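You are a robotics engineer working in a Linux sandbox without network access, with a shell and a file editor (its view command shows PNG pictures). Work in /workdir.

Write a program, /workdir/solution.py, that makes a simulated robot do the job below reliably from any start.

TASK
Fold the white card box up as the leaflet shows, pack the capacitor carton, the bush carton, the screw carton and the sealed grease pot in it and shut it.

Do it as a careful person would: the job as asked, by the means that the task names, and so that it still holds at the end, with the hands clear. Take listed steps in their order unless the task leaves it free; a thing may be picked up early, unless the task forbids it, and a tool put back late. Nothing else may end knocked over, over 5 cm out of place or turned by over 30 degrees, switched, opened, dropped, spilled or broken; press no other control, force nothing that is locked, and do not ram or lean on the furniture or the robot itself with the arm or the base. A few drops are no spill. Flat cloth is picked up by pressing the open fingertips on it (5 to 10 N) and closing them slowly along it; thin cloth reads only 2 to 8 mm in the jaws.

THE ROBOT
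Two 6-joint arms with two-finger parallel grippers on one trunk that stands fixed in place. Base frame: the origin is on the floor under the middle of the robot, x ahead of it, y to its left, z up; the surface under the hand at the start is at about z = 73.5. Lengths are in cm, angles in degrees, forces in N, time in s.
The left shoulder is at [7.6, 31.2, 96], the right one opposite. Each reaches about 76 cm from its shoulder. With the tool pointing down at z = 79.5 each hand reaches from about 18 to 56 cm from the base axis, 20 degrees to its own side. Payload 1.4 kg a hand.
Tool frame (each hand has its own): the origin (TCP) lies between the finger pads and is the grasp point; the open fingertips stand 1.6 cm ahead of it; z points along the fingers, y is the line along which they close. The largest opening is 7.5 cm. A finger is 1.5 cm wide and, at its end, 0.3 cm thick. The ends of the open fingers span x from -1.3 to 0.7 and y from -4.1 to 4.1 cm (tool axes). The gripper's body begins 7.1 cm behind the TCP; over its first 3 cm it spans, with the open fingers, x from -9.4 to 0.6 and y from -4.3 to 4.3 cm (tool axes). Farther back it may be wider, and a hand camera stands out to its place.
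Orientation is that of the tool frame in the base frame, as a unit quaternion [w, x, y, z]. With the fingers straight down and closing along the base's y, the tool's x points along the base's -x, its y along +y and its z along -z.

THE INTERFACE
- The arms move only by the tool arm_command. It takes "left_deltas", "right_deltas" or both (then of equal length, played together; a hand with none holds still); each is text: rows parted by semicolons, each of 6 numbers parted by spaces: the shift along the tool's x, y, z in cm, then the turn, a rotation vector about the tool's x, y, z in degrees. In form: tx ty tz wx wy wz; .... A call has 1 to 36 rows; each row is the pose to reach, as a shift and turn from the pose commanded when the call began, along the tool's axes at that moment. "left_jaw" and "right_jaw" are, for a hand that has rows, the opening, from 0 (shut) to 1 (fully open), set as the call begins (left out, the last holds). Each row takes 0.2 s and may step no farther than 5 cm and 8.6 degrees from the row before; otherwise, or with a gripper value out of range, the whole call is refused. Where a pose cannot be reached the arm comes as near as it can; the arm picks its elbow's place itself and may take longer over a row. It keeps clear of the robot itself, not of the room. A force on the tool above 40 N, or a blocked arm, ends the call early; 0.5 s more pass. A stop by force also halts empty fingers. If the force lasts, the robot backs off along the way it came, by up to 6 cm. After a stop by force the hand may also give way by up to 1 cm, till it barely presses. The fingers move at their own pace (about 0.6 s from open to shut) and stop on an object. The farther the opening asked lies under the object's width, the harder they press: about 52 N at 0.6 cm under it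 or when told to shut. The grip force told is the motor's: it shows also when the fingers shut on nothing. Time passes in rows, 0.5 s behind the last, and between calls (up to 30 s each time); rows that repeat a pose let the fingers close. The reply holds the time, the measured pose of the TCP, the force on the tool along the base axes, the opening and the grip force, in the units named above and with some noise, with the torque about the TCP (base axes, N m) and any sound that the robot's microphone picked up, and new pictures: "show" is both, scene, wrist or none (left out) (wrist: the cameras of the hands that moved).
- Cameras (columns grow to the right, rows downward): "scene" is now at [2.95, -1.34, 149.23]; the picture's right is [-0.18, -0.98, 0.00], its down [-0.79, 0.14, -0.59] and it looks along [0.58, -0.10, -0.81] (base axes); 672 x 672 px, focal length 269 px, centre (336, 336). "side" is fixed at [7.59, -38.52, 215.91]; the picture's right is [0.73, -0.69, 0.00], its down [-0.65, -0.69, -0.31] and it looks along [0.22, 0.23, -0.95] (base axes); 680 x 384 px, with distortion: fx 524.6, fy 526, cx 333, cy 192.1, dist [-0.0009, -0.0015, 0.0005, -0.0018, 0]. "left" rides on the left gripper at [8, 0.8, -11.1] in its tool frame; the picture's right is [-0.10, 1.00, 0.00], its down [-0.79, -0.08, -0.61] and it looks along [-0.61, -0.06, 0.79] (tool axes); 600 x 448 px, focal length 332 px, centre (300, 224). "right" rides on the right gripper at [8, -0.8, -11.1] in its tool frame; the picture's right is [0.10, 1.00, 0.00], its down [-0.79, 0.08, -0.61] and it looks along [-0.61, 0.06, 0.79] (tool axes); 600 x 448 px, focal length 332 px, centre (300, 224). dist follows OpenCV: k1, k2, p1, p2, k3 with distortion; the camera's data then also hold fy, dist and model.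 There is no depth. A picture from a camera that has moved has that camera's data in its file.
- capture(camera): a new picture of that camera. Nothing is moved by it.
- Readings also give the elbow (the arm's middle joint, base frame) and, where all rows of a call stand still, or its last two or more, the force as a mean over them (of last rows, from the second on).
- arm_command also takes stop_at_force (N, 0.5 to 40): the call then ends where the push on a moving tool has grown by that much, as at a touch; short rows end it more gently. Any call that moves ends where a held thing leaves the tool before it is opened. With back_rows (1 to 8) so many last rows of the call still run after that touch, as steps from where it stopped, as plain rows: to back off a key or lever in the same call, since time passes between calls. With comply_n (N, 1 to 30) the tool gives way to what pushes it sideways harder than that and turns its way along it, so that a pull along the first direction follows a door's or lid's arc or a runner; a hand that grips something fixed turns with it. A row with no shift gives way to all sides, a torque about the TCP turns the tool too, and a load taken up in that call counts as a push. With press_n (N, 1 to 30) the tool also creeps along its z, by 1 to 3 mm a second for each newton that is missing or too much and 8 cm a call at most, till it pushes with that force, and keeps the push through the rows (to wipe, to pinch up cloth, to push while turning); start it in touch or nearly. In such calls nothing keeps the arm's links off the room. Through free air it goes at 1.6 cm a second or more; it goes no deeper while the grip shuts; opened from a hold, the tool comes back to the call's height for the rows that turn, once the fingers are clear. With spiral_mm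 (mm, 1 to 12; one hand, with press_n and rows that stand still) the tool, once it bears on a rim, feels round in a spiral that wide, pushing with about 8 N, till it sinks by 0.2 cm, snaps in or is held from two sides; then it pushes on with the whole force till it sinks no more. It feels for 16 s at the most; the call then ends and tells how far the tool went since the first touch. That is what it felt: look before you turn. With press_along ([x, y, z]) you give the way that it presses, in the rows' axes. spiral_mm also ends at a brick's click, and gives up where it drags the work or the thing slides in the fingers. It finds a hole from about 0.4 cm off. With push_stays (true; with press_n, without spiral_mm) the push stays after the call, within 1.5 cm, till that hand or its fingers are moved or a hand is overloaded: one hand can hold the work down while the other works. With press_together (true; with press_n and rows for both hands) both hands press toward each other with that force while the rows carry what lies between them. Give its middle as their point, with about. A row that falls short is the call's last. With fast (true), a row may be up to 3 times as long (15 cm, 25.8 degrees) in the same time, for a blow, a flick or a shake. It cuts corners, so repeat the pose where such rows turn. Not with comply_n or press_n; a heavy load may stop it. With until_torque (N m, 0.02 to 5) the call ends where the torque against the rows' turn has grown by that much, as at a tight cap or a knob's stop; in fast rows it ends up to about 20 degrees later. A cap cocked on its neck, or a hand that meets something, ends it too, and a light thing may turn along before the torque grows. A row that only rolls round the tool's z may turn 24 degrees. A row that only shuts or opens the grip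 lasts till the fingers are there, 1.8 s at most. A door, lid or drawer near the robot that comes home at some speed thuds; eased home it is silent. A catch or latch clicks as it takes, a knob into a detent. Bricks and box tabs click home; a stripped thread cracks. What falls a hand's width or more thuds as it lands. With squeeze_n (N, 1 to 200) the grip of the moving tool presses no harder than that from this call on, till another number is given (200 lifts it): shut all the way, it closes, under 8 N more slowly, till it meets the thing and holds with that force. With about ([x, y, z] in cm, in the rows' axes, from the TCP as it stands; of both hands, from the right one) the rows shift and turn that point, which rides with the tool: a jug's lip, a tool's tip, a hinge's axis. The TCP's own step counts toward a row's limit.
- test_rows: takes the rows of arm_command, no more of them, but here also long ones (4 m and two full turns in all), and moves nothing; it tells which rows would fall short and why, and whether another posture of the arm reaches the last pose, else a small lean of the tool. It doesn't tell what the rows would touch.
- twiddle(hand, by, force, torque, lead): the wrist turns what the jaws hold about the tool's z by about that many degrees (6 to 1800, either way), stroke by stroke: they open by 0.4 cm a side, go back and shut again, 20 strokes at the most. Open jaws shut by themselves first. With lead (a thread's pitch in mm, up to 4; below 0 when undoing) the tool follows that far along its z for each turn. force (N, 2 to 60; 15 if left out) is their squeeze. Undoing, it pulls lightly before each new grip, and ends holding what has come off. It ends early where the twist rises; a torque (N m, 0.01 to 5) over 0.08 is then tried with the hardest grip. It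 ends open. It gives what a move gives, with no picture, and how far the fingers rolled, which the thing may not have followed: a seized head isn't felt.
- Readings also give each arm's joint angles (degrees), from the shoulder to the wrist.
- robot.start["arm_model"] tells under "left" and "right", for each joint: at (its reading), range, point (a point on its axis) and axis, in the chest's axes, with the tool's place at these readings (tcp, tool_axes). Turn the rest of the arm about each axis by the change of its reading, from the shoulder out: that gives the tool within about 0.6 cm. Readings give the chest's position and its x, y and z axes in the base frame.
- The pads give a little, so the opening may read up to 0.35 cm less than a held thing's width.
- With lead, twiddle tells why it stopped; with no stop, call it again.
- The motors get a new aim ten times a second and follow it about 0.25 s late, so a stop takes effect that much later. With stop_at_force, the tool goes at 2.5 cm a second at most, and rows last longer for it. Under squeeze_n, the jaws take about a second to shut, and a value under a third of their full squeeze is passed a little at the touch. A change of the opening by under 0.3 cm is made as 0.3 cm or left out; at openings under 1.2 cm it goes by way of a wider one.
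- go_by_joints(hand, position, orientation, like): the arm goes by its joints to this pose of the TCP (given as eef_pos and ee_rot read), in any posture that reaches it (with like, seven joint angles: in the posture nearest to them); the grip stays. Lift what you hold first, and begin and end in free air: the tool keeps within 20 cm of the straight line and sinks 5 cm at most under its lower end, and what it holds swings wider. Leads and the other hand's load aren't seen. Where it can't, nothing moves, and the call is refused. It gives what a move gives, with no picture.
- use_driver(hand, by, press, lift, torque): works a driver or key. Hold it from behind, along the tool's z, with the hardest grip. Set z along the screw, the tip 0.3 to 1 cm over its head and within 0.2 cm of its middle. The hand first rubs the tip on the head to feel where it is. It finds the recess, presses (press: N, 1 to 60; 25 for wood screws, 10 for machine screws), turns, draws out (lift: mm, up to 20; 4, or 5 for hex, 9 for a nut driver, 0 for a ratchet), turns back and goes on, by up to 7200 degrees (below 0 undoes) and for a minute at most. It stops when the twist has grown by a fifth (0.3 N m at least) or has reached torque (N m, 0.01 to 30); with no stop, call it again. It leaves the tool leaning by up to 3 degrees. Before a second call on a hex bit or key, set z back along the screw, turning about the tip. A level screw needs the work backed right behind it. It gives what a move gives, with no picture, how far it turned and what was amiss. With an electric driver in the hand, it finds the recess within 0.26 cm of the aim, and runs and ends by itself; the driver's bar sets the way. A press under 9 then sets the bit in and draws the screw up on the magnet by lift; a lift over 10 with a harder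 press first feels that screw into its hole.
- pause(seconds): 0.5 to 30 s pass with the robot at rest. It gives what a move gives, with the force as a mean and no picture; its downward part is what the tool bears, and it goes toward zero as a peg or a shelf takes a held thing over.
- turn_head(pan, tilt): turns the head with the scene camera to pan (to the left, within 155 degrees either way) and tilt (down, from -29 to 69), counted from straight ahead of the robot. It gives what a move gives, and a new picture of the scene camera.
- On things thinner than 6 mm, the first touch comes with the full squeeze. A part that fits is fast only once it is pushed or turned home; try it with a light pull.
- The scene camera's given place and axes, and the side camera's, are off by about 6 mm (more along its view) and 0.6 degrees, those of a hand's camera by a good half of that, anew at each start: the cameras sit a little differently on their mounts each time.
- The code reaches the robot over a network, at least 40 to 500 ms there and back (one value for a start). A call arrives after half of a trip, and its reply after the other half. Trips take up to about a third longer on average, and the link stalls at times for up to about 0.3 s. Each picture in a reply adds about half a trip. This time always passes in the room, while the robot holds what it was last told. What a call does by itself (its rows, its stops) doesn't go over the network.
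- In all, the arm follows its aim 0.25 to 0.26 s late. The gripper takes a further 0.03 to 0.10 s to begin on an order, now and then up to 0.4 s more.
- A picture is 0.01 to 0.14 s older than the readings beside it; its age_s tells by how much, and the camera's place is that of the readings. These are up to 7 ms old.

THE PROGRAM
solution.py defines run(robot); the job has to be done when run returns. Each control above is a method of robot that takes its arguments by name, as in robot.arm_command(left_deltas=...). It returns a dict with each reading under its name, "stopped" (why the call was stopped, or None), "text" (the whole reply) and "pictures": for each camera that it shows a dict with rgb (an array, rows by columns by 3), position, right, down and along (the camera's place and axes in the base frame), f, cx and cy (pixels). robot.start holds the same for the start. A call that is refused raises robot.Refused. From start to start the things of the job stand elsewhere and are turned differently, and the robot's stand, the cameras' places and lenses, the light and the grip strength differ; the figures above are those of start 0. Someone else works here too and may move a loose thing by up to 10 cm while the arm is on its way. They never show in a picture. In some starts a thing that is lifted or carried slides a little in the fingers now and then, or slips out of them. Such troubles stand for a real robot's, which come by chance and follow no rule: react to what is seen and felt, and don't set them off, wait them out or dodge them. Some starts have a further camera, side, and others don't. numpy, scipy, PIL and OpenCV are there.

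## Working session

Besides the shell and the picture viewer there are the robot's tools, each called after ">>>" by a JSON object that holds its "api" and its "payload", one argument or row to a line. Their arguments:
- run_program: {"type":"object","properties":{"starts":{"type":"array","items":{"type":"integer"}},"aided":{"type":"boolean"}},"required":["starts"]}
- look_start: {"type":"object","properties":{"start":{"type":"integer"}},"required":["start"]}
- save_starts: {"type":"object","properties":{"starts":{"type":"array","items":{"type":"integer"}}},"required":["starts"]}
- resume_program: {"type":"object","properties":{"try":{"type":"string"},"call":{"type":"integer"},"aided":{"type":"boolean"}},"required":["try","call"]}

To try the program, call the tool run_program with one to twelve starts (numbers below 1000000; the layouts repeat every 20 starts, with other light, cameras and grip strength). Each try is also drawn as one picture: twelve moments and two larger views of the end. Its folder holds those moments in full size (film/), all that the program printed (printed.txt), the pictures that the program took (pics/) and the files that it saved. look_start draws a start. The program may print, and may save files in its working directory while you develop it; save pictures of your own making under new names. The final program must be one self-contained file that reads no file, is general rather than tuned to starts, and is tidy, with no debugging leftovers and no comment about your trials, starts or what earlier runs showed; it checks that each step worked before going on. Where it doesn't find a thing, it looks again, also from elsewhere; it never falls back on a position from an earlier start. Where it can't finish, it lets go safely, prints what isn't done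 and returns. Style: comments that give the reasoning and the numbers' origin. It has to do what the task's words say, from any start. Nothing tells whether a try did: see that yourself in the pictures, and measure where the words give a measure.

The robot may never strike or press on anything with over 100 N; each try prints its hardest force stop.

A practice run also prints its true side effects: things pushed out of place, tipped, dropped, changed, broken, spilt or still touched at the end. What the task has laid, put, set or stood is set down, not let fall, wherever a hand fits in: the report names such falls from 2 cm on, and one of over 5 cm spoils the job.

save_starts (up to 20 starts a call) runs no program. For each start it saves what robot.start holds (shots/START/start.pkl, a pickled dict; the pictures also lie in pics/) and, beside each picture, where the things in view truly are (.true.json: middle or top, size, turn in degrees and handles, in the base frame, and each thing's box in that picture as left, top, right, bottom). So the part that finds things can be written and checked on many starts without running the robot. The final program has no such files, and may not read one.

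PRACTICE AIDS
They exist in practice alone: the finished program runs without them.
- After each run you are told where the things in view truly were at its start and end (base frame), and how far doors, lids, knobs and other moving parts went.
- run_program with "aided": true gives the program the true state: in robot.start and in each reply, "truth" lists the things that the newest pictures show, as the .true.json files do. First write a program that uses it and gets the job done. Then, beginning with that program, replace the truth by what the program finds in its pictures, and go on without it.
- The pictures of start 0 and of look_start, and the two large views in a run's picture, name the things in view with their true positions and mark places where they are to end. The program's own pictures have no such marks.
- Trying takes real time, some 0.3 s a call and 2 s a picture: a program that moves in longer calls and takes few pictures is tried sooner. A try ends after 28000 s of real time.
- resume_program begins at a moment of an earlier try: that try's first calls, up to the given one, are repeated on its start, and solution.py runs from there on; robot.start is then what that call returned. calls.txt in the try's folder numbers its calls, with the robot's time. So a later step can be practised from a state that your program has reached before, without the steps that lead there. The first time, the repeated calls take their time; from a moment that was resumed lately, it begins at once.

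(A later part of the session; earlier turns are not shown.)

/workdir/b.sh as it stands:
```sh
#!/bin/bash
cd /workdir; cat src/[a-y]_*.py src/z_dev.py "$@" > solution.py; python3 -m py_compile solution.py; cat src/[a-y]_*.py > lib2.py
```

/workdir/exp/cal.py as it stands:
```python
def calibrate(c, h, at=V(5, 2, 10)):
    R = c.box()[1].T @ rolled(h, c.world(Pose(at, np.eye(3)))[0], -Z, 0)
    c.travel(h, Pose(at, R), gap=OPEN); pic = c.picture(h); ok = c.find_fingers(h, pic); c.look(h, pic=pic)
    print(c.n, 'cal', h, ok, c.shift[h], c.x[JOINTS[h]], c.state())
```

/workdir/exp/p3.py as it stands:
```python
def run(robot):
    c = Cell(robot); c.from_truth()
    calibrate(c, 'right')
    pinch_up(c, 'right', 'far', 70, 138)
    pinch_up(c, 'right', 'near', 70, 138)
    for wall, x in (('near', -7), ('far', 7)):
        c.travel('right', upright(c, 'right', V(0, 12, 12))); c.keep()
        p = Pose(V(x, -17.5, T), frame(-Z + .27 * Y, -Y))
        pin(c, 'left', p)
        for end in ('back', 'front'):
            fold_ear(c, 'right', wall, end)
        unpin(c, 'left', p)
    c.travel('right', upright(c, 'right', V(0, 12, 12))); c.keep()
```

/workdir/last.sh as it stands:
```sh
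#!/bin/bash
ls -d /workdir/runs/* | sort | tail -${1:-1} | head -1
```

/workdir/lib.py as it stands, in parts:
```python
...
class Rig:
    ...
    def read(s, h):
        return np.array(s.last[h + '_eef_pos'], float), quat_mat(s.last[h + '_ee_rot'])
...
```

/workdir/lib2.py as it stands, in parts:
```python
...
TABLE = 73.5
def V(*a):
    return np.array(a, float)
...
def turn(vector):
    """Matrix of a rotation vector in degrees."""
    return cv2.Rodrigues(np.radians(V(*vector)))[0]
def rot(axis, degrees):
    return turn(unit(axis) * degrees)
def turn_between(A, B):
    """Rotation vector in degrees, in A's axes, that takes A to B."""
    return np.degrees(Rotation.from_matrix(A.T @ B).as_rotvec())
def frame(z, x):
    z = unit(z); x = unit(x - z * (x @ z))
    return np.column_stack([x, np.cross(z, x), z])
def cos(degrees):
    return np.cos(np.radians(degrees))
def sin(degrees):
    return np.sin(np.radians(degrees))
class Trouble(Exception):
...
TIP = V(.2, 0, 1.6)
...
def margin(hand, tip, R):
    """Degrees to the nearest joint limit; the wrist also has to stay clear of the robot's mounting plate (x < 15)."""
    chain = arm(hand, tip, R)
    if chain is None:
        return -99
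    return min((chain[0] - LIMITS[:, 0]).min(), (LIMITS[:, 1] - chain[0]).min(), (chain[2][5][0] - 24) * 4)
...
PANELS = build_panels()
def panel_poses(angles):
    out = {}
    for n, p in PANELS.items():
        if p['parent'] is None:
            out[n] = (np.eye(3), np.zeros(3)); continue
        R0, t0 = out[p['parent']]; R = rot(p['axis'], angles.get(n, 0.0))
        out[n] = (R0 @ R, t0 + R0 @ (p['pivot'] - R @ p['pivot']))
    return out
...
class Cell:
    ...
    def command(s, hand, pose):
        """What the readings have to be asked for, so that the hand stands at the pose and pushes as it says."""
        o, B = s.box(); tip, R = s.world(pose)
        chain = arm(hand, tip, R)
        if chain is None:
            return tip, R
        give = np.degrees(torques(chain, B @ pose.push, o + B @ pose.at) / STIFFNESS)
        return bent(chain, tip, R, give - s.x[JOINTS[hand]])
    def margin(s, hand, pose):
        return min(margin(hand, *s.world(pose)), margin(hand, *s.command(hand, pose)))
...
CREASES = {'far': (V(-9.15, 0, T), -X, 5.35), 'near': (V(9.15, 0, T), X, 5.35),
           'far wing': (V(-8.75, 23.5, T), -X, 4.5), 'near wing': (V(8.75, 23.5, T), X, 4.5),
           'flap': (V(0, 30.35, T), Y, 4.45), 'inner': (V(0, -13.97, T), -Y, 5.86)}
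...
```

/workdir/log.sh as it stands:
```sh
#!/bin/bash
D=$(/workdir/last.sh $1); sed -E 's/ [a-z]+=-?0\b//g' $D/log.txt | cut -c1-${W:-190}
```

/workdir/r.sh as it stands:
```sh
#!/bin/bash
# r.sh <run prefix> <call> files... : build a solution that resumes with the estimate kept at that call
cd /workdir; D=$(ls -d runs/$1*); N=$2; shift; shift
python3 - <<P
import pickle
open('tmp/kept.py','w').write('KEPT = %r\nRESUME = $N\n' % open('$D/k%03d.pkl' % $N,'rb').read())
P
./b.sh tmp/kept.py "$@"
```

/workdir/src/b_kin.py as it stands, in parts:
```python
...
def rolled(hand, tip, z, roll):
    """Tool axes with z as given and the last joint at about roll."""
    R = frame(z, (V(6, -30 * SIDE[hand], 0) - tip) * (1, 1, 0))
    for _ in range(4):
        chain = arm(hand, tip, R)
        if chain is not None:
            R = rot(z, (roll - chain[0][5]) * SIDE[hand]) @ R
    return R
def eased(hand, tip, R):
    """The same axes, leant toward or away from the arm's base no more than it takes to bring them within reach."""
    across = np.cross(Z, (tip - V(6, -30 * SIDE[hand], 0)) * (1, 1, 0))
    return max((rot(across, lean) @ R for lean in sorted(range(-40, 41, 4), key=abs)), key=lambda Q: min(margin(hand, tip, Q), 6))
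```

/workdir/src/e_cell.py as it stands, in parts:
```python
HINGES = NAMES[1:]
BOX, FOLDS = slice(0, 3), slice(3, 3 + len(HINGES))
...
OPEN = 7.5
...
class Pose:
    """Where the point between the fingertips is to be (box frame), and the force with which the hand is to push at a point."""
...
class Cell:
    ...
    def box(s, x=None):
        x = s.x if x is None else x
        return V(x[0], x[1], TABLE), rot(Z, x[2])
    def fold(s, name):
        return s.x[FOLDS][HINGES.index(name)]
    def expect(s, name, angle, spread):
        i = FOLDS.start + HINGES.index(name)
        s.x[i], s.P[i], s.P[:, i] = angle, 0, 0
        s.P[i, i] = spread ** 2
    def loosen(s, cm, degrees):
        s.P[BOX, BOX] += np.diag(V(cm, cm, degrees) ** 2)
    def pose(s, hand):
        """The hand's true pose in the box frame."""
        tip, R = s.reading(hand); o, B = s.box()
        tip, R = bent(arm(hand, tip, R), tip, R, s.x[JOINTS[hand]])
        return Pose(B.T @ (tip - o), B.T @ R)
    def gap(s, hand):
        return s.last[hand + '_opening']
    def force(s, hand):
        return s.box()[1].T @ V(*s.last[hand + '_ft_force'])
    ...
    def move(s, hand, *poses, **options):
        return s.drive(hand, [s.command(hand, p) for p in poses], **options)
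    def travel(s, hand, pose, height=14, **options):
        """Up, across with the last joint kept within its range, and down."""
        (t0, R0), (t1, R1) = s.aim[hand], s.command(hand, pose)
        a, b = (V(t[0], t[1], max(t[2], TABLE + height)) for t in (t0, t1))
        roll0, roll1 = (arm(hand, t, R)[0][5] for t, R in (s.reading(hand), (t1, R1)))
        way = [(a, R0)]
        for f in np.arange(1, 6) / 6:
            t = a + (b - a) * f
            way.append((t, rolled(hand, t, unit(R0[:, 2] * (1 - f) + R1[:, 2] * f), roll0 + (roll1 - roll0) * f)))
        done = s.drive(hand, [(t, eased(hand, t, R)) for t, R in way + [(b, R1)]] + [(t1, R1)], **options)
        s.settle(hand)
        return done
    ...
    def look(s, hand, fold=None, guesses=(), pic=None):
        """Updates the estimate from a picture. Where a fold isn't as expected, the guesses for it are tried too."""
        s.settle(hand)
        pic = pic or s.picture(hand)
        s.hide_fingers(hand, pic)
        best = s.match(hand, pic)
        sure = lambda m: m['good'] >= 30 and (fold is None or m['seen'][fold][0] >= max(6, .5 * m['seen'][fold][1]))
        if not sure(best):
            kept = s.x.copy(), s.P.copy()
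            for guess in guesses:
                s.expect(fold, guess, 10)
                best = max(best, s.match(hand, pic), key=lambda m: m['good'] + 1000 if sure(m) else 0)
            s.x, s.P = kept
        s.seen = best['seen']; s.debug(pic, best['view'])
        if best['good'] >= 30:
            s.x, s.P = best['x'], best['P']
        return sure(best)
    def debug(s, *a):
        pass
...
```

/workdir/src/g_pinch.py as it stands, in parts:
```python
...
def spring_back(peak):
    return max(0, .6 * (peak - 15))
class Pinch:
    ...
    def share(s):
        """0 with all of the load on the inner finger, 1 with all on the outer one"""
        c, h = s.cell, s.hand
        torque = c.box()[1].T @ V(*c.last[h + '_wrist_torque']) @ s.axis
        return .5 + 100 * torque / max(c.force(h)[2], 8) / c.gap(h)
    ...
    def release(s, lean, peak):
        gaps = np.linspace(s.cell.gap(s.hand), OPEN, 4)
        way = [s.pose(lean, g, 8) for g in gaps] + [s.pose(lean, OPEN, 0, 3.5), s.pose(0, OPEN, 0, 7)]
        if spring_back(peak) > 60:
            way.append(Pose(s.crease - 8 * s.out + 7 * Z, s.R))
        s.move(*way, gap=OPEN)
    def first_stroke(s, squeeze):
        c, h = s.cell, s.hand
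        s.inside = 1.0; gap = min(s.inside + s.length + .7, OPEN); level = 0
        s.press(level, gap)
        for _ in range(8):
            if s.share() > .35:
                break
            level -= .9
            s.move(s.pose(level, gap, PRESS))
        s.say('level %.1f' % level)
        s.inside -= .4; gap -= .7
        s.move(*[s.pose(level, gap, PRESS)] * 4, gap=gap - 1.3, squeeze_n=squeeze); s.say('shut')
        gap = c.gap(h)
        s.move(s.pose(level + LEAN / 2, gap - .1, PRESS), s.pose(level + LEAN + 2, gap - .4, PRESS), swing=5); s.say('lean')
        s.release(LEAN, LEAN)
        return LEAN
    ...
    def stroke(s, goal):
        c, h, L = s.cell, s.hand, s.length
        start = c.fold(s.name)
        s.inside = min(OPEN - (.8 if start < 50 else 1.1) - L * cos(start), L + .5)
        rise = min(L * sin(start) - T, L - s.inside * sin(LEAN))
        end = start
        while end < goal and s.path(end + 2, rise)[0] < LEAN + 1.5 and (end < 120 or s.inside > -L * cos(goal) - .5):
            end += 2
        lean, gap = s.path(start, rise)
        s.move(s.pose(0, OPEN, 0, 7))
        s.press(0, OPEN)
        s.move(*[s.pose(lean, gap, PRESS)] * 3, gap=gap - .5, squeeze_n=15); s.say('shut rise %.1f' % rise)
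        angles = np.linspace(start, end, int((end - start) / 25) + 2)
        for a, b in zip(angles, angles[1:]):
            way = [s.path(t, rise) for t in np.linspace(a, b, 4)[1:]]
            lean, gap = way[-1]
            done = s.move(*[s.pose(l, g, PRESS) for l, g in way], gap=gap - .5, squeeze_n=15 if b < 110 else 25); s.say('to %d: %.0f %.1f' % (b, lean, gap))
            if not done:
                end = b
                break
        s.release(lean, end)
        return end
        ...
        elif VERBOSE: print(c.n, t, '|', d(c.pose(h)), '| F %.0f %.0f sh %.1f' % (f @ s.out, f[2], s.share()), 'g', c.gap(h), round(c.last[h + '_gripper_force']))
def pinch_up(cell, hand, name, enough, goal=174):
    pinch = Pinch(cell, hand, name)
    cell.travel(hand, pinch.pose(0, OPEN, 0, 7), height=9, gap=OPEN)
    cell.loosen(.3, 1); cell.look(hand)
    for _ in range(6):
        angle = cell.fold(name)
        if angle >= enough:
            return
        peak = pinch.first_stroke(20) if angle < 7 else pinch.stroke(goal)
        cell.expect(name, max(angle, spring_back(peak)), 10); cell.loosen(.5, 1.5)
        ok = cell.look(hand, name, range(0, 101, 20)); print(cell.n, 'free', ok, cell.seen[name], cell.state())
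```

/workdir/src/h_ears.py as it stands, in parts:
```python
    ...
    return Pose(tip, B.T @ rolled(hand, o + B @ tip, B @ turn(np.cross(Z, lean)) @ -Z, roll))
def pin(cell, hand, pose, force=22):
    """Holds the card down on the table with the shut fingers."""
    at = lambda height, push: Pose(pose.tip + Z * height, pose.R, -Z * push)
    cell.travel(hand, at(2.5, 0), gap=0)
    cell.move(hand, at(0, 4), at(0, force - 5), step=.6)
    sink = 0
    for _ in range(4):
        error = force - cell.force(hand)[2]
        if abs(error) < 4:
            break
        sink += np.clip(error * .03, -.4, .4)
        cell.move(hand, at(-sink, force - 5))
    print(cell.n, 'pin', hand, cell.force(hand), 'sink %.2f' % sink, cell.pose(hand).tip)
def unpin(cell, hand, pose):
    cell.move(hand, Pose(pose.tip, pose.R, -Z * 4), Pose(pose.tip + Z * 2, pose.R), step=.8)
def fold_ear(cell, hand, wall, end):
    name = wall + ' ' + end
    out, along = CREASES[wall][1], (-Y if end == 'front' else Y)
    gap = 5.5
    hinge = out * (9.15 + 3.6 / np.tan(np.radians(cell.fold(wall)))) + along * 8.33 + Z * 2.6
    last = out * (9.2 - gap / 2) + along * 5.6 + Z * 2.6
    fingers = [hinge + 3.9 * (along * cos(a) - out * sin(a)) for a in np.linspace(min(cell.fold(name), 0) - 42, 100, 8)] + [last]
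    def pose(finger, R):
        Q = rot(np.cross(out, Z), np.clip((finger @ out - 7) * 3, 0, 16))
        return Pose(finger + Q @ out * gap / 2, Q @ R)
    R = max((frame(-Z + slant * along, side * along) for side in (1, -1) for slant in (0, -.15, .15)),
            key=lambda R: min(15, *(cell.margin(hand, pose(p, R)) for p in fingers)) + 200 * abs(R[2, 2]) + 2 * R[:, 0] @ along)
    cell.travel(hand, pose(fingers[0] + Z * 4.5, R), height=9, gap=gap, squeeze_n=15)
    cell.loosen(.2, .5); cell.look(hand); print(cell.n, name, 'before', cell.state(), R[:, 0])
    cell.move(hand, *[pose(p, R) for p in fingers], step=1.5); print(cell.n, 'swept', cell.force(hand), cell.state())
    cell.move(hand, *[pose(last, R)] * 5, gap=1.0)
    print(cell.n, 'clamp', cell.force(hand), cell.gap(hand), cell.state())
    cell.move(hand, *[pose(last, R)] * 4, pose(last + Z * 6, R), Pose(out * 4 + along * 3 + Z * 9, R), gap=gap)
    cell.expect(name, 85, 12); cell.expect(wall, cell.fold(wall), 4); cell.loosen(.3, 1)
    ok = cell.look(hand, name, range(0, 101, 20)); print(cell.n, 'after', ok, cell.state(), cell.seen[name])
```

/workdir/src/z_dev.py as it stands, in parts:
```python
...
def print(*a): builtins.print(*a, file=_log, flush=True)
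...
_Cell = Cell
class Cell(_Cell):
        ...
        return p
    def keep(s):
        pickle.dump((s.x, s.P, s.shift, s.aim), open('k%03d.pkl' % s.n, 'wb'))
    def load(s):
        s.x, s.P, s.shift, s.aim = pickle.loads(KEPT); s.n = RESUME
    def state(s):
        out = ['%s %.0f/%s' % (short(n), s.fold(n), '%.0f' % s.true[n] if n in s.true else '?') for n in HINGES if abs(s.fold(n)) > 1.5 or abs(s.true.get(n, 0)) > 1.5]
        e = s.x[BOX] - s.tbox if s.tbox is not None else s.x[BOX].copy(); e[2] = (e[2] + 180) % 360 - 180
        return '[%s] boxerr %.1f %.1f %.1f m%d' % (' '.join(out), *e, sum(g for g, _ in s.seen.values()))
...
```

View /workdir/tmp/a.png

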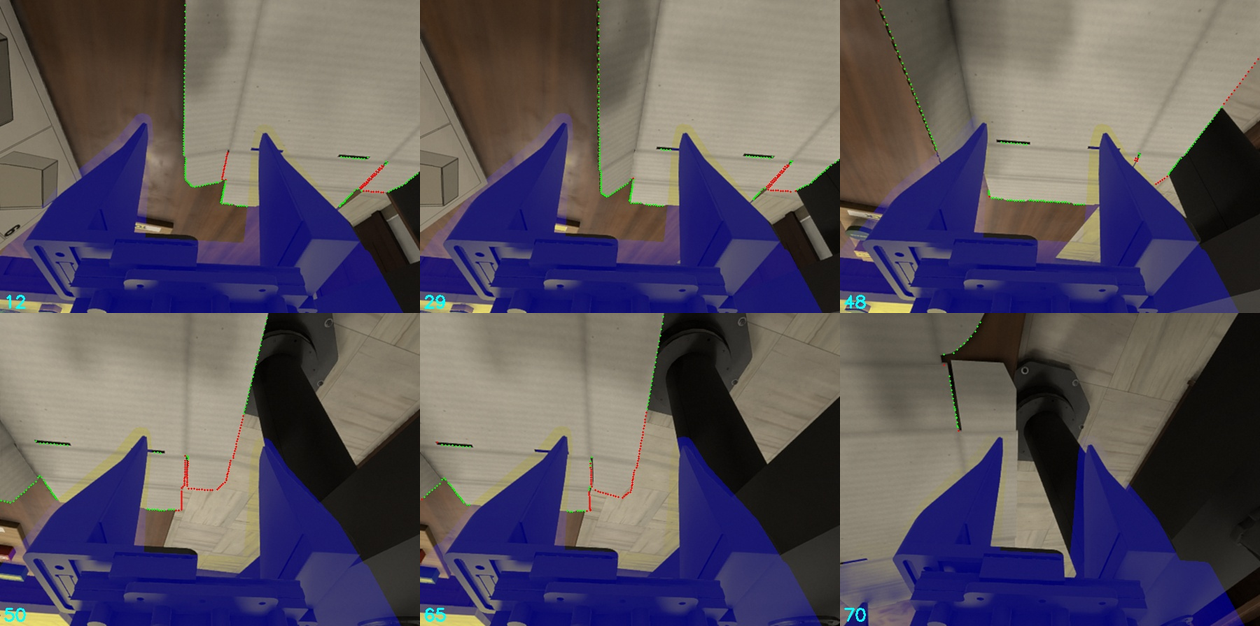

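```bash
cd /workdir && python3 - <<'E'
s=open('src/e_cell.py').read()
s=s.replace("""        sure = lambda m: m['good'] >= 30 and (fold is None or m['seen'][fold][0] >= max(6, .5 * m['seen'][fold][1]))
        if not sure(best):""","""        sure = lambda m: m['good'] >= 30 and (fold is None or m['seen'][fold][0] >= max(8, .45 * m['seen'][fold][1]))
        if not sure(best):""")
s=s.replace("        return sure(best)\n","""        return sure(best) and (fold is None or s.spread(fold) < 3.5)
    def upright(s, hand, tip, lean=V(0, 0, 0), roll=0):
        \"\"\"The pose at a point with the last joint at roll, leaning so many degrees toward a level direction if it can.\"\"\"
        o, B = s.box(); at = o + B @ tip
        return Pose(tip, B.T @ eased(hand, at, rolled(hand, at, B @ turn(np.cross(Z, lean)) @ -Z, roll)))
    def measure(s, hand, fold, expected, guesses=range(0, 101, 20)):
        \"\"\"Measures a fold after work on it: from where the hand is and, if that isn't clear, from two more places.\"\"\"
        s.expect(fold, expected, 10); s.loosen(.5, 1.5)
        for roll in (None, 0, 50):
            if roll is not None:
                R, t = panel_poses(dict(zip(HINGES, s.x[FOLDS])))[fold]
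                middle = R @ V(*PANELS[fold]['outline'].mean(0), 0) + t
                s.travel(hand, s.upright(hand, middle * (.8, 1, 0) + Z * 10, roll=roll), height=10, gap=OPEN)
                s.expect(fold, s.fold(fold), 10)
            if s.look(hand, fold, guesses):
                return True
        return False
""")
s=s.replace("    def expect(s,","""    def spread(s, name):
        return np.sqrt(np.diag(s.P)[FOLDS][HINGES.index(name)])
    def expect(s,""")
open('src/e_cell.py','w').write(s)
s=open('src/z_dev.py').read()
s=s.replace("    def keep(s):","""    def measure(s, hand, fold, *a, **k):
        n = s.n; ok = _Cell.measure(s, hand, fold, *a, **k)
        print(s.n, fold, 'ok' if ok else 'UNSURE', '+%d' % (s.n - n), s.seen[fold], '%.1f' % s.spread(fold), s.state(fold))
        return ok
    def keep(s):""")
s=s.replace("def state(s):","def state(s, only=None):").replace("for n in HINGES if abs(s.fold(n)) > 1.5 or abs(s.true.get(n, 0)) > 1.5]","for n in HINGES if n == only or abs(s.fold(n) - s.true.get(n, s.fold(n))) > 3 or not only and abs(s.fold(n)) > 1.5]")
open('src/z_dev.py','w').write(s)
s=open('src/g_pinch.py').read()
a=s.index("def pinch_up")
s=s[:a]+'''def pinch_up(cell, hand, name, enough, goal=174):
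    pinch = Pinch(cell, hand, name)
    squeeze = 20
    for stroke in range(9):
        angle = cell.fold(name)
        if angle >= enough:
            return
        cell.travel(hand, pinch.pose(0, OPEN, 0, 7), height=7, gap=OPEN)
        if stroke == 0:
            cell.loosen(.3, 1); cell.look(hand)
        if angle < 7:
            peak = pinch.first_stroke(squeeze); squeeze = min(squeeze + 4, 28)
        else:
            peak = pinch.stroke(goal)
        cell.measure(hand, name, max(angle, spring_back(peak)))
    raise Trouble('the %s panel does not stay up' % name)
'''
s=s.replace("        s.move(s.pose(0, OPEN, 0, 7))\n","")
s=s.replace("if spring_back(peak) > 60:","if not 25 < spring_back(peak) < 60:")
s=s.replace("for _ in range(8):\n            if s.share()","for _ in range(5):\n            if s.share()")
open('src/g_pinch.py','w').write(s)
s=open('src/e_cell.py').read()
s=s.replace("        for f in np.arange(1, 6) / 6:\n","        steps = int(max(np.linalg.norm(b - a) / 10, abs(roll1 - roll0) / 30)) + 1\n        for f in np.arange(1, steps) / steps:\n")
open('src/e_cell.py','w').write(s)
s=open('src/h_ears.py').read()
s=s[s.index('def pin('):]
a=s.index("    R = max((frame"); b=s.index("    cell.travel(hand, pose(fingers[0]")
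s=s[:a]+"    R = frame(-Z, -along)\n"+s[b:]
a=s.index("    cell.expect(name, 85, 12)")
s=s[:a]+"    cell.expect(wall, cell.fold(wall), 4); cell.measure(hand, name, 85)\n"
s=s.replace("; print(cell.n, name, 'before', cell.state(), R[:, 0])","").replace("cell.force(hand), cell.state())","cell.force(hand), cell.state(name))").replace("cell.gap(hand), cell.state())","cell.gap(hand), cell.state(name))")
open('src/h_ears.py','w').write(s)
E
sed -i "s/upright(c, 'right', /c.upright('right', /" exp/p3.py; ./b.sh exp/cal.py exp/p3.py
```

```text
(no output)
```

>>> {"api": "run_program", "payload": {
  "starts": [5],
  "aided": true
}}

```text
start 5: the program ran to its end; ended at 294 s after 156 calls; force stops 0; side effects: none; picture: runs/037_start5/film.png
truly, at the start (base frame, cm): white card box middle [41.6, -18.5, 73.6], turned -171.0 degrees; capacitor carton middle [58.9, 30.7, 75.8], turned -7.0 degrees; white card box inside top [41.6, -18.7, 73.8], turned -171.0 degrees; bush carton middle [65.2, 24.0, 75.7], turned -7.0 degrees; screw carton middle [57.6, 19.8, 75.6], turned -7.0 degrees; sealed grease pot middle [64.0, 14.0, 75.7], turned -7.0 degrees; white card box right front ear middle [28.1, -9.2, 73.6], turned to -0.0 degrees (shut 90.0, open 0.0); white card box front wall middle [39.8, -7.3, 73.6], turned to -0.0 degrees (shut 90.0, open 0.0); white card box wall top middle [39.3, -4.4, 73.6], turned to -0.0 degrees (shut 90.0, open 0.0); white card box inner wall middle [38.9, -1.5, 73.6], turned to -0.0 degrees (shut 90.0, open 0.0); white card box right side middle [29.9, -20.4, 73.6], turned to 0.0 degrees (shut 90.0, open 0.0); white card box left front ear middle [51.4, -5.6, 73.6], turned to -0.0 degrees (shut 90.0, open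 0.0); white card box left side middle [53.2, -16.7, 73.6], turned to 0.0 degrees (shut 90.0, open 0.0); white card box right back ear middle [31.7, -31.5, 73.6], turned to 0.0 degrees (shut 90.0, open 0.0); white card box back wall middle [43.3, -29.7, 73.6], turned to -0.0 degrees (shut 90.0, open 0.0); white card box left back ear middle [55.0, -27.8, 73.6], turned to 0.0 degrees (shut 90.0, open 0.0)
truly, at the end (base frame, cm): white card box middle [43.4, -20.7, 73.7], turned -162.0 degrees; capacitor carton middle [58.9, 30.7, 75.8], turned -7.0 degrees; white card box inside top [43.4, -20.9, 73.8], turned -162.0 degrees; bush carton middle [65.2, 24.0, 75.7], turned -7.0 degrees; screw carton middle [57.6, 19.8, 75.6], turned -7.0 degrees; sealed grease pot middle [64.0, 14.0, 75.7], turned -7.0 degrees; white card box inner wall middle [38.0, -4.3, 73.7], turned to -0.0 degrees (shut 90.0, open 0.0); white card box right front ear middle [30.5, -13.1, 76.2], turned to 4.1 degrees (shut 90.0, open 0.0); white card box wall top middle [38.9, -7.1, 73.7], turned to -0.0 degrees (shut 90.0, open 0.0); white card box front wall middle [39.9, -10.0, 73.7], turned to 0.0 degrees (shut 90.0, open 0.0); white card box back wall middle [46.9, -31.5, 73.6], turned to -0.0 degrees (shut 90.0, open 0.0); white card box left back ear middle [56.4, -28.3, 76.2], turned to 1.3 degrees (shut 90.0, open 0.0); white card box right back ear middle [37.4, -34.5, 76.2], turned to 2.1 degrees (shut 90.0, open 0.0); white card box lid middle [50.3, -41.8, 73.6], turned to 0.0 degrees (shut 90.0, open 0.0); white card box left front ear middle [47.7, -10.3, 77.2], turned to 84.2 degrees (shut 90.0, open 0.0); white card box right side middle [33.8, -23.9, 76.1], turned to 68.6 degrees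 (shut 90.0, open 0.0)
truly, parts that move: white card box right front ear turns from 90 (shut) to 0 (open) degrees: -0 at the start, -2.9 to 6.3 on the way, 4.1 at the end; white card box front wall turns from 90 (shut) to 0 (open) degrees: -0 at the start, -1.2 to 0.2 on the way, 0 at the end; white card box wall top turns from 90 (shut) to 0 (open) degrees: -0 at the start, -0.2 to 0.2 on the way, -0 at the end; white card box inner wall turns from 90 (shut) to 0 (open) degrees: -0 at the start, -0 to 0.7 on the way, -0 at the end; white card box right side turns from 90 (shut) to 0 (open) degrees: 0 at the start, 0 to 136.1 on the way, 68.6 at the end; white card box left front ear turns from 90 (shut) to 0 (open) degrees: -0 at the start, -7.1 to 153.1 on the way, 84.2 at the end; white card box left side turns from 90 (shut) to 0 (open) degrees: 0 at the start, 0 to 138.6 on the way, 69.2 at the end; white card box right back ear turns from 90 (shut) to 0 (open) degrees: 0 at the start, -2.9 to 2.1 on the way, 2.1 at the end
```

```bash
cd /workdir && W=170 ./log.sh
```

```text
2 cal right True [ 0.11  0.36 -0.24] [-0.65 -0.75  0.44 -0.31 -0.48  1.44] [] boxerr 0.0 0.0 0.0 m168
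14 far ok +3 (36, 36) 1.0 [far 16/17] boxerr 0.2 0.0 0.2 m159
22 far ok +1 (41, 41) 1.3 [far 31/31] boxerr 0.1 -0.1 -0.6 m139
31 far ok +1 (42, 42) 1.2 [far 47/47] boxerr 0.2 -0.1 -0.6 m142
40 far ok +1 (34, 34) 2.2 [far 68/67] boxerr 0.2 0.0 -0.1 m115
49 far ok +1 (30, 30) 1.9 [far 74/73] boxerr 0.2 0.0 -0.1 m111
63 near ok +1 (23, 41) 3.3 [near 14/17] boxerr 0.1 -0.1 -0.2 m105
74 near ok +3 (47, 47) 0.5 [near 28/28] boxerr 0.4 0.1 -0.2 m153
83 near ok +1 (27, 43) 3.0 [near 39/36] boxerr 0.1 0.1 0.3 m78
92 near ok +1 (42, 42) 2.2 [near 51/50] boxerr 0.2 0.1 0.4 m102
101 near ok +1 (36, 39) 3.2 [near 60/60] boxerr 0.3 0.0 0.4 m114
111 near ok +1 (37, 37) 2.4 [near 70/69] boxerr 0.2 0.0 0.3 m115
114 pin left [ 1.88 -0.85 22.7 ] sink 0.00 [ -6.62 -17.98   0.01]
117 swept [ 0.22  3.52 -1.4 ] [near 68/105 nb -0/2] boxerr -0.6 0.0 -2.9 m56
118 clamp [-0.19 -0.47  0.2 ] 0.94 [near 68/88 nb -0/2] boxerr -0.6 0.0 -2.9 m56
122 near back ok +3 (17, 17) 0.4 [nb 2/2] boxerr 0.4 0.0 -0.6 m180
125 swept [-0.14 -3.27 -1.1 ] [near 69/104 nf 0/6] boxerr -2.7 0.4 -7.1 m58
126 clamp [-1.18 -0.93  0.3 ] 1.01 [near 69/82 nf 0/6] boxerr -2.7 0.4 -7.1 m58
   ! 129  ['right hand out of reach, approached as far as the arm can: row 5 (row 5: the arm would meet the other arm; short by 0.5 cm and 6.0 degrees)']
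   ! 131  ['right hand out of reach, approached as far as the arm can: row 2 (row 2: the arm would meet the other arm; short by 0.3 cm and 7.0 degrees)']
132 near front UNSURE +5 (0, 11) 10.0 [nf 85/4] boxerr -2.8 0.4 -8.1 m8
   ! 133  ['left hand out of reach, approached as far as the arm can: row 1 (row 1: the arm would meet the other arm; short by 0.6 cm and 2.0 degrees)']
136 pin left [ 1.89 -3.4  22.7 ] sink 0.00 [  7.37 -18.27  -0.01]
139 swept [ 6.35 -0.24  1.2 ] [nf 85/4 far 73/94 fb -0/2] boxerr -2.5 0.5 -7.1 m0
140 clamp [1.36 0.47 0.  ] 1.08 [nf 85/4 far 73/96 fb -0/1] boxerr -1.5 1.4 -3.1 m0
146 far back UNSURE +5 (0, 26) 10.0 [nf 85/4 fb 85/1] boxerr -0.1 1.6 -0.0 m48
149 swept [-6.4  -2.87 -0.7 ] [nf 85/4 far 72/80 ff 0/113 fb 85/1] boxerr -0.1 1.6 -0.0 m31
150 clamp [-2.62 -0.94 -0.1 ] 1.01 [nf 85/4 far 72/86 ff 0/153 fb 85/1] boxerr -0.1 1.6 -0.0 m31
154 far front ok +3 (22, 22) 0.6 [nf 85/4 ff 85/84 fb 85/1] boxerr 0.5 0.1 -0.3 m104
```

```bash
cd /workdir && python3 - <<'E'
s=open('src/h_ears.py').read()
s=s[:s.index('def fold_ear')]+'''def fold_ear(cell, hand, wall, end):
    name = wall + ' ' + end
    out, along = CREASES[wall][1], (-Y if end == 'front' else Y)
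    gap, R = 6, frame(-Z, -along)
    def pose(finger, angle, radius, height, hinge=9.6):
        tip = out * (hinge - radius * sin(angle) - finger * gap / 2) + along * (8.33 + radius * cos(angle)) + Z * height
        o, B = cell.box()
        return Pose(tip, B.T @ eased(hand, o + B @ tip, B @ R))
    cell.travel(hand, pose(1, -30, 5.4, 7.5), height=8, gap=gap, squeeze_n=15)
    cell.loosen(.2, .5); cell.look(hand)
    if cell.fold(name) < 45:
        cell.move(hand, pose(1, -30, 5.4, 1.2), *[pose(1, a, 4.6 - a / 200, 1.2) for a in range(0, 106, 15)], step=1.5)
        print(cell.n, 'first', cell.force(hand), cell.state(name))
        cell.move(hand, pose(1, 60, 4.6, 2), pose(1, 40, 4.8, 7.5))
    last = pose(-1, 135, 4, 2.6, 9.15)
    cell.move(hand, pose(-1, 18, 4.6, 7.5, 10.2), *[pose(-1, a, 4.2, 2.6, 10.2) for a in range(18, 110, 18)], last, step=2)
    print(cell.n, 'swept', cell.force(hand), cell.state(name))
    cell.move(hand, *[last] * 5, gap=.9)
    print(cell.n, 'clamp', cell.force(hand), cell.gap(hand), cell.state(name))
    cell.move(hand, *[last] * 4, pose(-1, 135, 4, 8, 9.15), gap=gap)
    cell.expect(wall, cell.fold(wall), 4); cell.expect(name, 85, 8)
def fold_ears(cell):
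    pins = [(Pose(V(0, -5.5, T), frame(-Z + .4 * Y, X)), [('near', 'back'), ('far', 'back')]),
            (Pose(V(-7, -17.5, T), frame(-Z + .27 * Y, -Y)), [('near', 'front')]),
            (Pose(V(7, -17.5, T), frame(-Z + .27 * Y, -Y)), [('far', 'front')])]
    for pose, ears in pins:
        cell.travel('right', cell.upright('right', V(0, 14, 10)), height=10)
        pin(cell, 'left', pose)
        for wall, end in ears:
            fold_ear(cell, 'right', wall, end)
        cell.travel('right', cell.upright('right', V(0, 14, 10)), height=10)
        unpin(cell, 'left', pose)
    cell.travel('left', cell.upright('left', V(5, -38, 16)))
    for wall in ('near', 'far'):
        for end in ('back', 'front'):
            cell.measure('right', wall + ' ' + end, 85)
'''
open('src/h_ears.py','w').write(s)
E
cat > exp/p4.py <<'E'
def run(robot):
    c = Cell(robot); c.load()
    fold_ears(c); c.keep()
E
./r.sh 037 112 exp/p4.py
```

```text
(no output)
```

>>> {"api": "resume_program", "payload": {
  "try": "037_start5",
  "call": 112,
  "aided": true
}}

```text
start 5: the program ran to its end; ended at 299 s after 52 calls; force stops 0; side effects: none; picture: runs/038_start5/film.png
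truly, at the start (base frame, cm): white card box middle [41.6, -18.5, 73.6], turned -171.0 degrees; capacitor carton middle [58.9, 30.7, 75.8], turned -7.0 degrees; white card box inside top [41.6, -18.7, 73.8], turned -171.0 degrees; bush carton middle [65.2, 24.0, 75.7], turned -7.0 degrees; screw carton middle [57.6, 19.8, 75.6], turned -7.0 degrees; sealed grease pot middle [64.0, 14.0, 75.7], turned -7.0 degrees; white card box right front ear middle [28.1, -9.2, 73.6], turned to -0.0 degrees (shut 90.0, open 0.0); white card box front wall middle [39.8, -7.3, 73.6], turned to -0.0 degrees (shut 90.0, open 0.0); white card box wall top middle [39.3, -4.4, 73.6], turned to -0.0 degrees (shut 90.0, open 0.0); white card box inner wall middle [38.9, -1.5, 73.6], turned to -0.0 degrees (shut 90.0, open 0.0); white card box right side middle [29.9, -20.4, 73.6], turned to 0.0 degrees (shut 90.0, open 0.0); white card box left front ear middle [51.4, -5.6, 73.6], turned to -0.0 degrees (shut 90.0, open 0.0); white card box left side middle [53.2, -16.7, 73.6], turned to 0.0 degrees (shut 90.0, open 0.0); white card box right back ear middle [31.7, -31.5, 73.6], turned to 0.0 degrees (shut 90.0, open 0.0); white card box back wall middle [43.3, -29.7, 73.6], turned to -0.0 degrees (shut 90.0, open 0.0); white card box left back ear middle [55.0, -27.8, 73.6], turned to 0.0 degrees (shut 90.0, open 0.0)
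truly, at the end (base frame, cm): white card box middle [40.1, -19.4, 73.7], turned -170.0 degrees; capacitor carton middle [58.9, 30.7, 75.8], turned -7.0 degrees; white card box inside top [40.1, -19.6, 73.8], turned -170.0 degrees; bush carton middle [65.2, 24.0, 75.7], turned -7.0 degrees; screw carton middle [57.6, 19.8, 75.6], turned -7.0 degrees; sealed grease pot middle [64.0, 14.0, 75.7], turned -7.0 degrees; white card box left back ear middle [49.1, -27.1, 77.1], turned to 73.0 degrees (shut 90.0, open 0.0); white card box left side middle [50.1, -17.6, 76.1], turned to 68.4 degrees (shut 90.0, open 0.0); white card box back wall middle [42.1, -30.6, 73.6], turned to 0.0 degrees (shut 90.0, open 0.0); white card box right back ear middle [34.1, -28.8, 77.3], turned to 92.5 degrees (shut 90.0, open 0.0); white card box left lid wing middle [54.7, -39.6, 73.7], turned to 0.0 degrees (shut 90.0, open 0.0); white card box lid middle [44.0, -41.2, 73.6], turned to 0.0 degrees (shut 90.0, open 0.0); white card box left front ear middle [45.9, -10.0, 77.2], turned to 92.4 degrees (shut 90.0, open 0.0); white card box right side middle [30.0, -21.2, 76.1], turned to 65.6 degrees (shut 90.0, open 0.0); white card box front wall middle [38.1, -8.3, 73.7], turned to -0.0 degrees (shut 90.0, open 0.0); white card box right lid wing middle [33.5, -43.4, 73.7], turned to 0.0 degrees (shut 90.0, open 0.0)
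truly, parts that move: white card box right front ear turns from 90 (shut) to 0 (open) degrees: -0 at the start, -2.9 to 0.1 on the way, -1 at the end; white card box front wall turns from 90 (shut) to 0 (open) degrees: -0 at the start, -0 to 0.2 on the way, -0 at the end; white card box wall top turns from 90 (shut) to 0 (open) degrees: -0 at the start, -0.2 to -0 on the way, -0.2 at the end; white card box inner wall turns from 90 (shut) to 0 (open) degrees: -0 at the start, -0 to 0.2 on the way, 0.2 at the end; white card box right side turns from 90 (shut) to 0 (open) degrees: 0 at the start, 0 to 136.1 on the way, 65.6 at the end; white card box left front ear turns from 90 (shut) to 0 (open) degrees: -0 at the start, -7.1 to 172 on the way, 92.4 at the end; white card box left side turns from 90 (shut) to 0 (open) degrees: 0 at the start, 0 to 138.6 on the way, 68.4 at the end; white card box right back ear turns from 90 (shut) to 0 (open) degrees: 0 at the start, -2.9 to 169.8 on the way, 92.5 at the end
```

```bash
cd /workdir && W=170 ./log.sh
```

```text
115 pin left [ 0.18 -4.61 21.6 ] sink 0.00 [ 0.45 -6.15 -0.2 ]
118 first [-2.11  2.32 -1.1 ] [near 69/81 nb -0/115] boxerr 0.3 -0.2 0.5 m134
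120 swept [-3.2  1.4 -1.4] [nb -0/131] boxerr 0.3 -0.2 0.5 m134
121 clamp [-1.05  2.02  0.3 ] 0.94 [near 69/86 nb -0/170] boxerr 0.4 -0.1 0.5 m134
125 first [-3.81  1.99 -1.4 ] [near 69/66 nb 85/92 far 73/81 fb 0/113] boxerr 0.5 -0.2 -0.1 m116
   ! 127  ['right hand out of reach, approached as far as the arm can: row 14 (row 14: the arm would meet the other arm; short by 0.4 cm and 0.0 degrees)']
127 swept [-7.    2.34 -1.2 ] [near 69/66 nb 85/92 fb 0/129] boxerr 0.5 -0.2 -0.1 m116
   ! 128  ['right hand out of reach, approached as far as the arm can: row 1 (row 1: the arm would meet the other arm; short by 0.5 cm and 0.0 degrees)']
128 clamp [-7.61  0.62 -0.3 ] 3.31 [near 69/66 nb 85/92 fb 0/141] boxerr 0.5 -0.2 -0.1 m116
   ! 129  ['right hand out of reach, approached as far as the arm can: row 1 (row 1: the arm would meet the other arm; short by 0.5 cm and 0.0 degrees)']
134 pin left [ 1.39 -0.75 22.  ] sink 0.00 [ -6.53 -17.89   0.03]
   ! 135  ['right hand out of reach, approached as far as the arm can: row 13 (row 13: the arm would meet the other arm; short by 1.1 cm and 4.0 degrees)']
   ! 137  ['right hand out of reach, approached as far as the arm can: row 1 (row 1: the arm would meet the other arm; short by 1.5 cm and 4.0 degrees)']
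137 first [-2.09 -0.34 -0.4 ] [nf 0/-1 nb 85/92 far 70/65 fb 85/73] boxerr 0.3 -0.1 0.1 m88
   ! 138  ['right hand out of reach, approached as far as the arm can: row 1 (row 1: the arm would meet the other arm; short by 2.0 cm and 7.0 degrees)']
   ! 139  ['right hand out of reach, approached as far as the arm can: row 1 (row 1: the arm would meet the other arm; short by 2.0 cm and 7.0 degrees)']
139 swept [-1.47 -0.85 -1.3 ] [nf 0/-1 nb 85/92 far 70/65 fb 85/73] boxerr 0.3 -0.1 0.1 m88
   ! 140  ['right hand out of reach, approached as far as the arm can: row 1 (row 1: the arm would meet the other arm; short by 1.3 cm and 7.0 degrees)']
140 clamp [3.79 1.86 0.9 ] 4.82 [nf 0/-1 nb 85/92 far 70/65 fb 85/73] boxerr 0.3 -0.1 0.1 m88
   ! 141  ['right hand out of reach, approached as far as the arm can: row 1 (row 1: the arm would meet the other arm; short by 1.4 cm and 7.0 degrees)']
146 pin left [ 1.36 -2.07 24.  ] sink 0.00 [  7.37 -18.08   0.19]
149 first [ 0.16 -1.96  0.  ] [nf 85/-1 nb 85/92 far 66/84 ff 0/117 fb 85/73] boxerr 0.4 0.1 0.0 m67
151 swept [-5.41 -1.89 -1.2 ] [nf 85/-1 nb 85/92 far 66/72 ff 0/133 fb 85/73] boxerr 0.4 0.1 0.0 m67
152 clamp [3.47 0.1  0.  ] 0.79 [nf 85/-1 nb 85/92 far 66/86 ff 0/172 fb 85/73] boxerr 0.4 0.1 0.0 m67
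157 near back ok +1 (11, 11) 1.3 [nf 85/-1 nb 94/92 ff 85/92 fb 85/73] boxerr 0.3 -0.1 0.3 m120
160 near front ok +3 (22, 27) 0.5 [nf -1/-1 fb 85/73] boxerr 0.3 -0.0 -0.1 m117
163 far back ok +3 (25, 25) 0.6 [fb 73/73] boxerr 0.4 0.0 -0.1 m140
164 far front ok +1 (18, 21) 0.7 [ff 92/92] boxerr 0.3 0.0 0.1 m138
```

```bash
cd /workdir && cat > exp/p4.py <<'E'
def rows_for(c, hand, poses):
    tip, R = c.aim[hand]
    return '; '.join(' '.join('%.3f' % v for v in (*(R.T @ (t - Q @ TIP - tip) + TIP), *turn_between(R, Q))) for t, Q in [c.command(hand, p) for p in poses])
def path(cell, wall, end, shift):
    out, along = CREASES[wall][1], (-Y if end == 'front' else Y)
    gap, R = 6, frame(-Z, -along)
    def pose(finger, angle, radius, height, hinge=9.6):
        return Pose(shift + out * (hinge - radius * sin(angle) - finger * gap / 2) + along * (8.33 + radius * cos(angle)) + Z * height, R)
    return [pose(1, -30, 5.4, 7.5), pose(1, -30, 5.4, 1.2), *[pose(1, a, 4.6 - a / 200, 1.2) for a in (0, 35, 70, 105)], pose(1, 40, 4.8, 7.5), pose(-1, 18, 4.2, 2.6, 10.2), pose(-1, 90, 4.2, 2.6, 10.2), pose(-1, 135, 4, 2.6, 9.15), pose(-1, 135, 4, 8, 9.15)]
def run(robot):
    import re
    c = Cell(robot); c.load()
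    tests = {'back': [(V(0, -5.5, 0), .4 * Y, X), (V(0, -7.5, 0), .5 * Y, X), (V(3, -7.5, 0), .5 * Y, X), (V(0, -11, 0), .5 * Y, X)],
             'near': [(V(-7, -17.5, 0), .27 * Y, -Y), (V(-7, -18, 0), .5 * Y, X), (V(-7, -18, 0), .45 * Y + .3 * X, X), (V(-4, -18.5, 0), .5 * Y, X)],
             'far': [(V(7, -17.5, 0), .27 * Y, -Y), (V(7, -18, 0), .5 * Y, X), (V(7.5, -18, 0), .45 * Y - .2 * X, X), (V(7, -18, 0), .3 * Y - .2 * X, -Y)]}
    for k, ears in (('back', [('near', 'back'), ('far', 'back')]), ('near', [('near', 'front')]), ('far', [('far', 'front')])):
        for tip, lean, x in tests[k]:
            c.travel('right', c.upright('right', V(0, 16, 10)), height=10, gap=6)
            p = Pose(tip + Z * 1.0, frame(-Z + lean, x)); c.travel('left', p, gap=0)
            for wall, end in ears:
                out, along = CREASES[wall][1], (-Y if end == 'front' else Y)
                c.travel('right', Pose(out * 9 + Y * 12 + Z * 9, frame(-Z, -along)), height=9)
                res = []
                for d in (0, 1, 2, 3, 4):
                    t = robot.test_rows(right_deltas=rows_for(c, 'right', path(c, wall, end, (-Y - out * (end == 'front')) * d)))['text']
                    res.append(','.join(re.findall(r'row (\d+): the arm would meet the other', t)) or ('ok' if 'short' not in t else 'x'))
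                    if k == 'near' and d == 0 and not lean[0] and x[1]: print(t[:300])
                print(k, wall, tip, lean, x, '%.0f' % c.margin('left', p), res)
E
./r.sh 037 112 exp/p4.py; python3 - <<'E'
exec(open('/workdir/lib2.py').read())
for bx in (40,42,44,46):
  for by in (-14,-22):
    r=[]
    for wall,end in (('near','back'),('near','front'),('far','back'),('far','front')):
        out, along = CREASES[wall][1], (-Y if end == 'front' else Y); B=rot(Z,180); o=V(bx,by,TABLE)
        r.append([round(margin('right',o+B@(out*x+along*y+Z*z),B@frame(-Z,-along))) for x,y,z in ((9.3,13,1.2),(9.3,13,7.5),(11.8,12.5,2.6),(11.8,12.5,7.5))])
    print(bx,by,r)
E
```

```text
40 -14 [[27, 27, 17, 17], [27, 27, 17, 17], [30, 30, 29, 28], [-99, -99, -99, -99]]
40 -22 [[27, 27, 17, 17], [27, 27, 17, 17], [41, 31, 34, 26], [27, 16, 17, 6]]
42 -14 [[31, 31, 25, 25], [35, 33, 25, 25], [30, 29, 29, 24], [-99, -99, -99, -99]]
42 -22 [[35, 35, 25, 25], [35, 35, 25, 25], [37, 27, 30, 21], [21, 8, -99, -99]]
44 -14 [[31, 31, 30, 30], [42, 31, 33, 33], [30, 25, 27, 18], [-99, -99, -99, -99]]
44 -22 [[43, 43, 33, 33], [43, 39, 33, 33], [33, 23, 24, 15], [-99, -99, -99, -99]]
46 -14 [[31, 31, 30, 30], [39, 29, 41, 32], [30, 20, 19, 9], [-99, -99, -99, -99]]
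46 -22 [[45, 45, 41, 41], [49, 37, 41, 40], [27, 17, 13, -99], [-99, -99, -99, -99]]
```

>>> {"api": "resume_program", "payload": {
  "try": "037_start5",
  "call": 112,
  "aided": true
}}

```text
start 5: the program ran to its end; ended at 341 s after 120 calls; force stops 0; side effects: none; picture: runs/039_start5/film.png
truly, at the start (base frame, cm): white card box middle [41.6, -18.5, 73.6], turned -171.0 degrees; capacitor carton middle [58.9, 30.7, 75.8], turned -7.0 degrees; white card box inside top [41.6, -18.7, 73.8], turned -171.0 degrees; bush carton middle [65.2, 24.0, 75.7], turned -7.0 degrees; screw carton middle [57.6, 19.8, 75.6], turned -7.0 degrees; sealed grease pot middle [64.0, 14.0, 75.7], turned -7.0 degrees; white card box right front ear middle [28.1, -9.2, 73.6], turned to -0.0 degrees (shut 90.0, open 0.0); white card box front wall middle [39.8, -7.3, 73.6], turned to -0.0 degrees (shut 90.0, open 0.0); white card box wall top middle [39.3, -4.4, 73.6], turned to -0.0 degrees (shut 90.0, open 0.0); white card box inner wall middle [38.9, -1.5, 73.6], turned to -0.0 degrees (shut 90.0, open 0.0); white card box right side middle [29.9, -20.4, 73.6], turned to 0.0 degrees (shut 90.0, open 0.0); white card box left front ear middle [51.4, -5.6, 73.6], turned to -0.0 degrees (shut 90.0, open 0.0); white card box left side middle [53.2, -16.7, 73.6], turned to 0.0 degrees (shut 90.0, open 0.0); white card box right back ear middle [31.7, -31.5, 73.6], turned to 0.0 degrees (shut 90.0, open 0.0); white card box back wall middle [43.3, -29.7, 73.6], turned to -0.0 degrees (shut 90.0, open 0.0); white card box left back ear middle [55.0, -27.8, 73.6], turned to 0.0 degrees (shut 90.0, open 0.0)
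truly, at the end (base frame, cm): white card box middle [40.2, -19.2, 73.7], turned -170.0 degrees; capacitor carton middle [58.9, 30.7, 75.8], turned -7.0 degrees; white card box inside top [40.2, -19.4, 73.8], turned -170.0 degrees; bush carton middle [65.2, 24.0, 75.7], turned -7.0 degrees; screw carton middle [57.6, 19.8, 75.6], turned -7.0 degrees; sealed grease pot middle [64.0, 14.0, 75.7], turned -7.0 degrees; white card box right front ear middle [28.1, -10.0, 76.1], turned to -1.0 degrees (shut 90.0, open 0.0); white card box inner wall middle [37.0, -2.2, 73.7], turned to -0.0 degrees (shut 90.0, open 0.0); white card box left back ear middle [52.0, -28.5, 76.2], turned to -0.0 degrees (shut 90.0, open 0.0); white card box wall top middle [37.5, -5.1, 73.7], turned to -0.0 degrees (shut 90.0, open 0.0); white card box front wall middle [38.1, -8.1, 73.7], turned to 0.0 degrees (shut 90.0, open 0.0); white card box back wall middle [42.2, -30.3, 73.7], turned to -0.0 degrees (shut 90.0, open 0.0); white card box left side middle [49.9, -17.4, 76.2], turned to 72.3 degrees (shut 90.0, open 0.0); white card box left lid wing middle [54.8, -39.3, 73.7], turned to 0.0 degrees (shut 90.0, open 0.0); white card box lid middle [44.2, -41.0, 73.6], turned to -0.0 degrees (shut 90.0, open 0.0); white card box right side middle [30.2, -21.0, 76.1], turned to 68.8 degrees (shut 90.0, open 0.0)
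truly, parts that move: white card box right front ear turns from 90 (shut) to 0 (open) degrees: -0 at the start, -1 to -0 on the way, -1 at the end; white card box front wall turns from 90 (shut) to 0 (open) degrees: -0 at the start, -0 to -0 on the way, 0 at the end; white card box wall top turns from 90 (shut) to 0 (open) degrees: -0 at the start, -0 to -0 on the way, -0 at the end; white card box inner wall turns from 90 (shut) to 0 (open) degrees: -0 at the start, -0 to -0 on the way, -0 at the end; white card box right side turns from 90 (shut) to 0 (open) degrees: 0 at the start, 0 to 68.8 on the way, 68.8 at the end; white card box left front ear turns from 90 (shut) to 0 (open) degrees: -0 at the start, -0 to -0 on the way, -0 at the end; white card box left side turns from 90 (shut) to 0 (open) degrees: 0 at the start, 0 to 72.3 on the way, 72.3 at the end; white card box right back ear turns from 90 (shut) to 0 (open) degrees: 0 at the start, -1 to 0 on the way, -1 at the end
```

```bash
cd /workdir && W=300 ./log.sh
```

```text
back near [ 0.  -5.5  0. ] [0.  0.4 0. ] [1. 0. 0.] 41 ['ok', 'ok', 'ok', 'ok', 'ok']
back far [ 0.  -5.5  0. ] [0.  0.4 0. ] [1. 0. 0.] 41 ['11', '11', '10', '10', '10']
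back near [ 0.  -7.5  0. ] [0.  0.5 0. ] [1. 0. 0.] 56 ['ok', 'ok', 'ok', 'ok', 'ok']
back far [ 0.  -7.5  0. ] [0.  0.5 0. ] [1. 0. 0.] 56 ['ok', 'ok', '11', '11', '11']
back near [ 3.  -7.5  0. ] [0.  0.5 0. ] [1. 0. 0.] 59 ['ok', 'ok', 'ok', 'ok', 'ok']
back far [ 3.  -7.5  0. ] [0.  0.5 0. ] [1. 0. 0.] 59 ['ok', 'ok', 'ok', '11', '11']
back near [  0. -11.   0.] [0.  0.5 0. ] [1. 0. 0.] 65 ['ok', 'ok', 'ok', 'ok', 'ok']
back far [  0. -11.   0.] [0.  0.5 0. ] [1. 0. 0.] 65 ['ok', 'ok', 'ok', 'ok', 'ok']
right hand would fall short: row 4, 5, 6, 7, 8 (row 4: the arm would meet the other arm; short by 0.6 cm and 0.0 degrees; another posture of the arm reaches the last pose)
near near [ -7.  -17.5   0. ] [0.   0.27 0.  ] [-0. -1. -0.] 46 ['4', '1', '1', '1', '1']
near near [ -7. -18.   0.] [0.  0.5 0. ] [1. 0. 0.] 62 ['ok', 'ok', 'ok', '4', '4']
near near [ -7. -18.   0.] [0.3  0.45 0.  ] [1. 0. 0.] 32 ['ok', '4', '3', '3', '3']
near near [ -4.  -18.5   0. ] [0.  0.5 0. ] [1. 0. 0.] 68 ['ok', '7', '4', '3', '1']
far far [  7.  -17.5   0. ] [0.   0.27 0.  ] [-0. -1. -0.] 25 ['5', '5', '4', '3', '2']
far far [  7. -18.   0.] [0.  0.5 0. ] [1. 0. 0.] 37 ['3', '1', '1', '1', '1']
far far [  7.5 -18.    0. ] [-0.2   0.45  0.  ] [1. 0. 0.] 23 ['ok', '4', '4', '3', '3']
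far far [  7. -18.   0.] [-0.2  0.3  0. ] [-0. -1. -0.] 10 ['ok', 'ok', 'ok', 'ok', 'ok']
```

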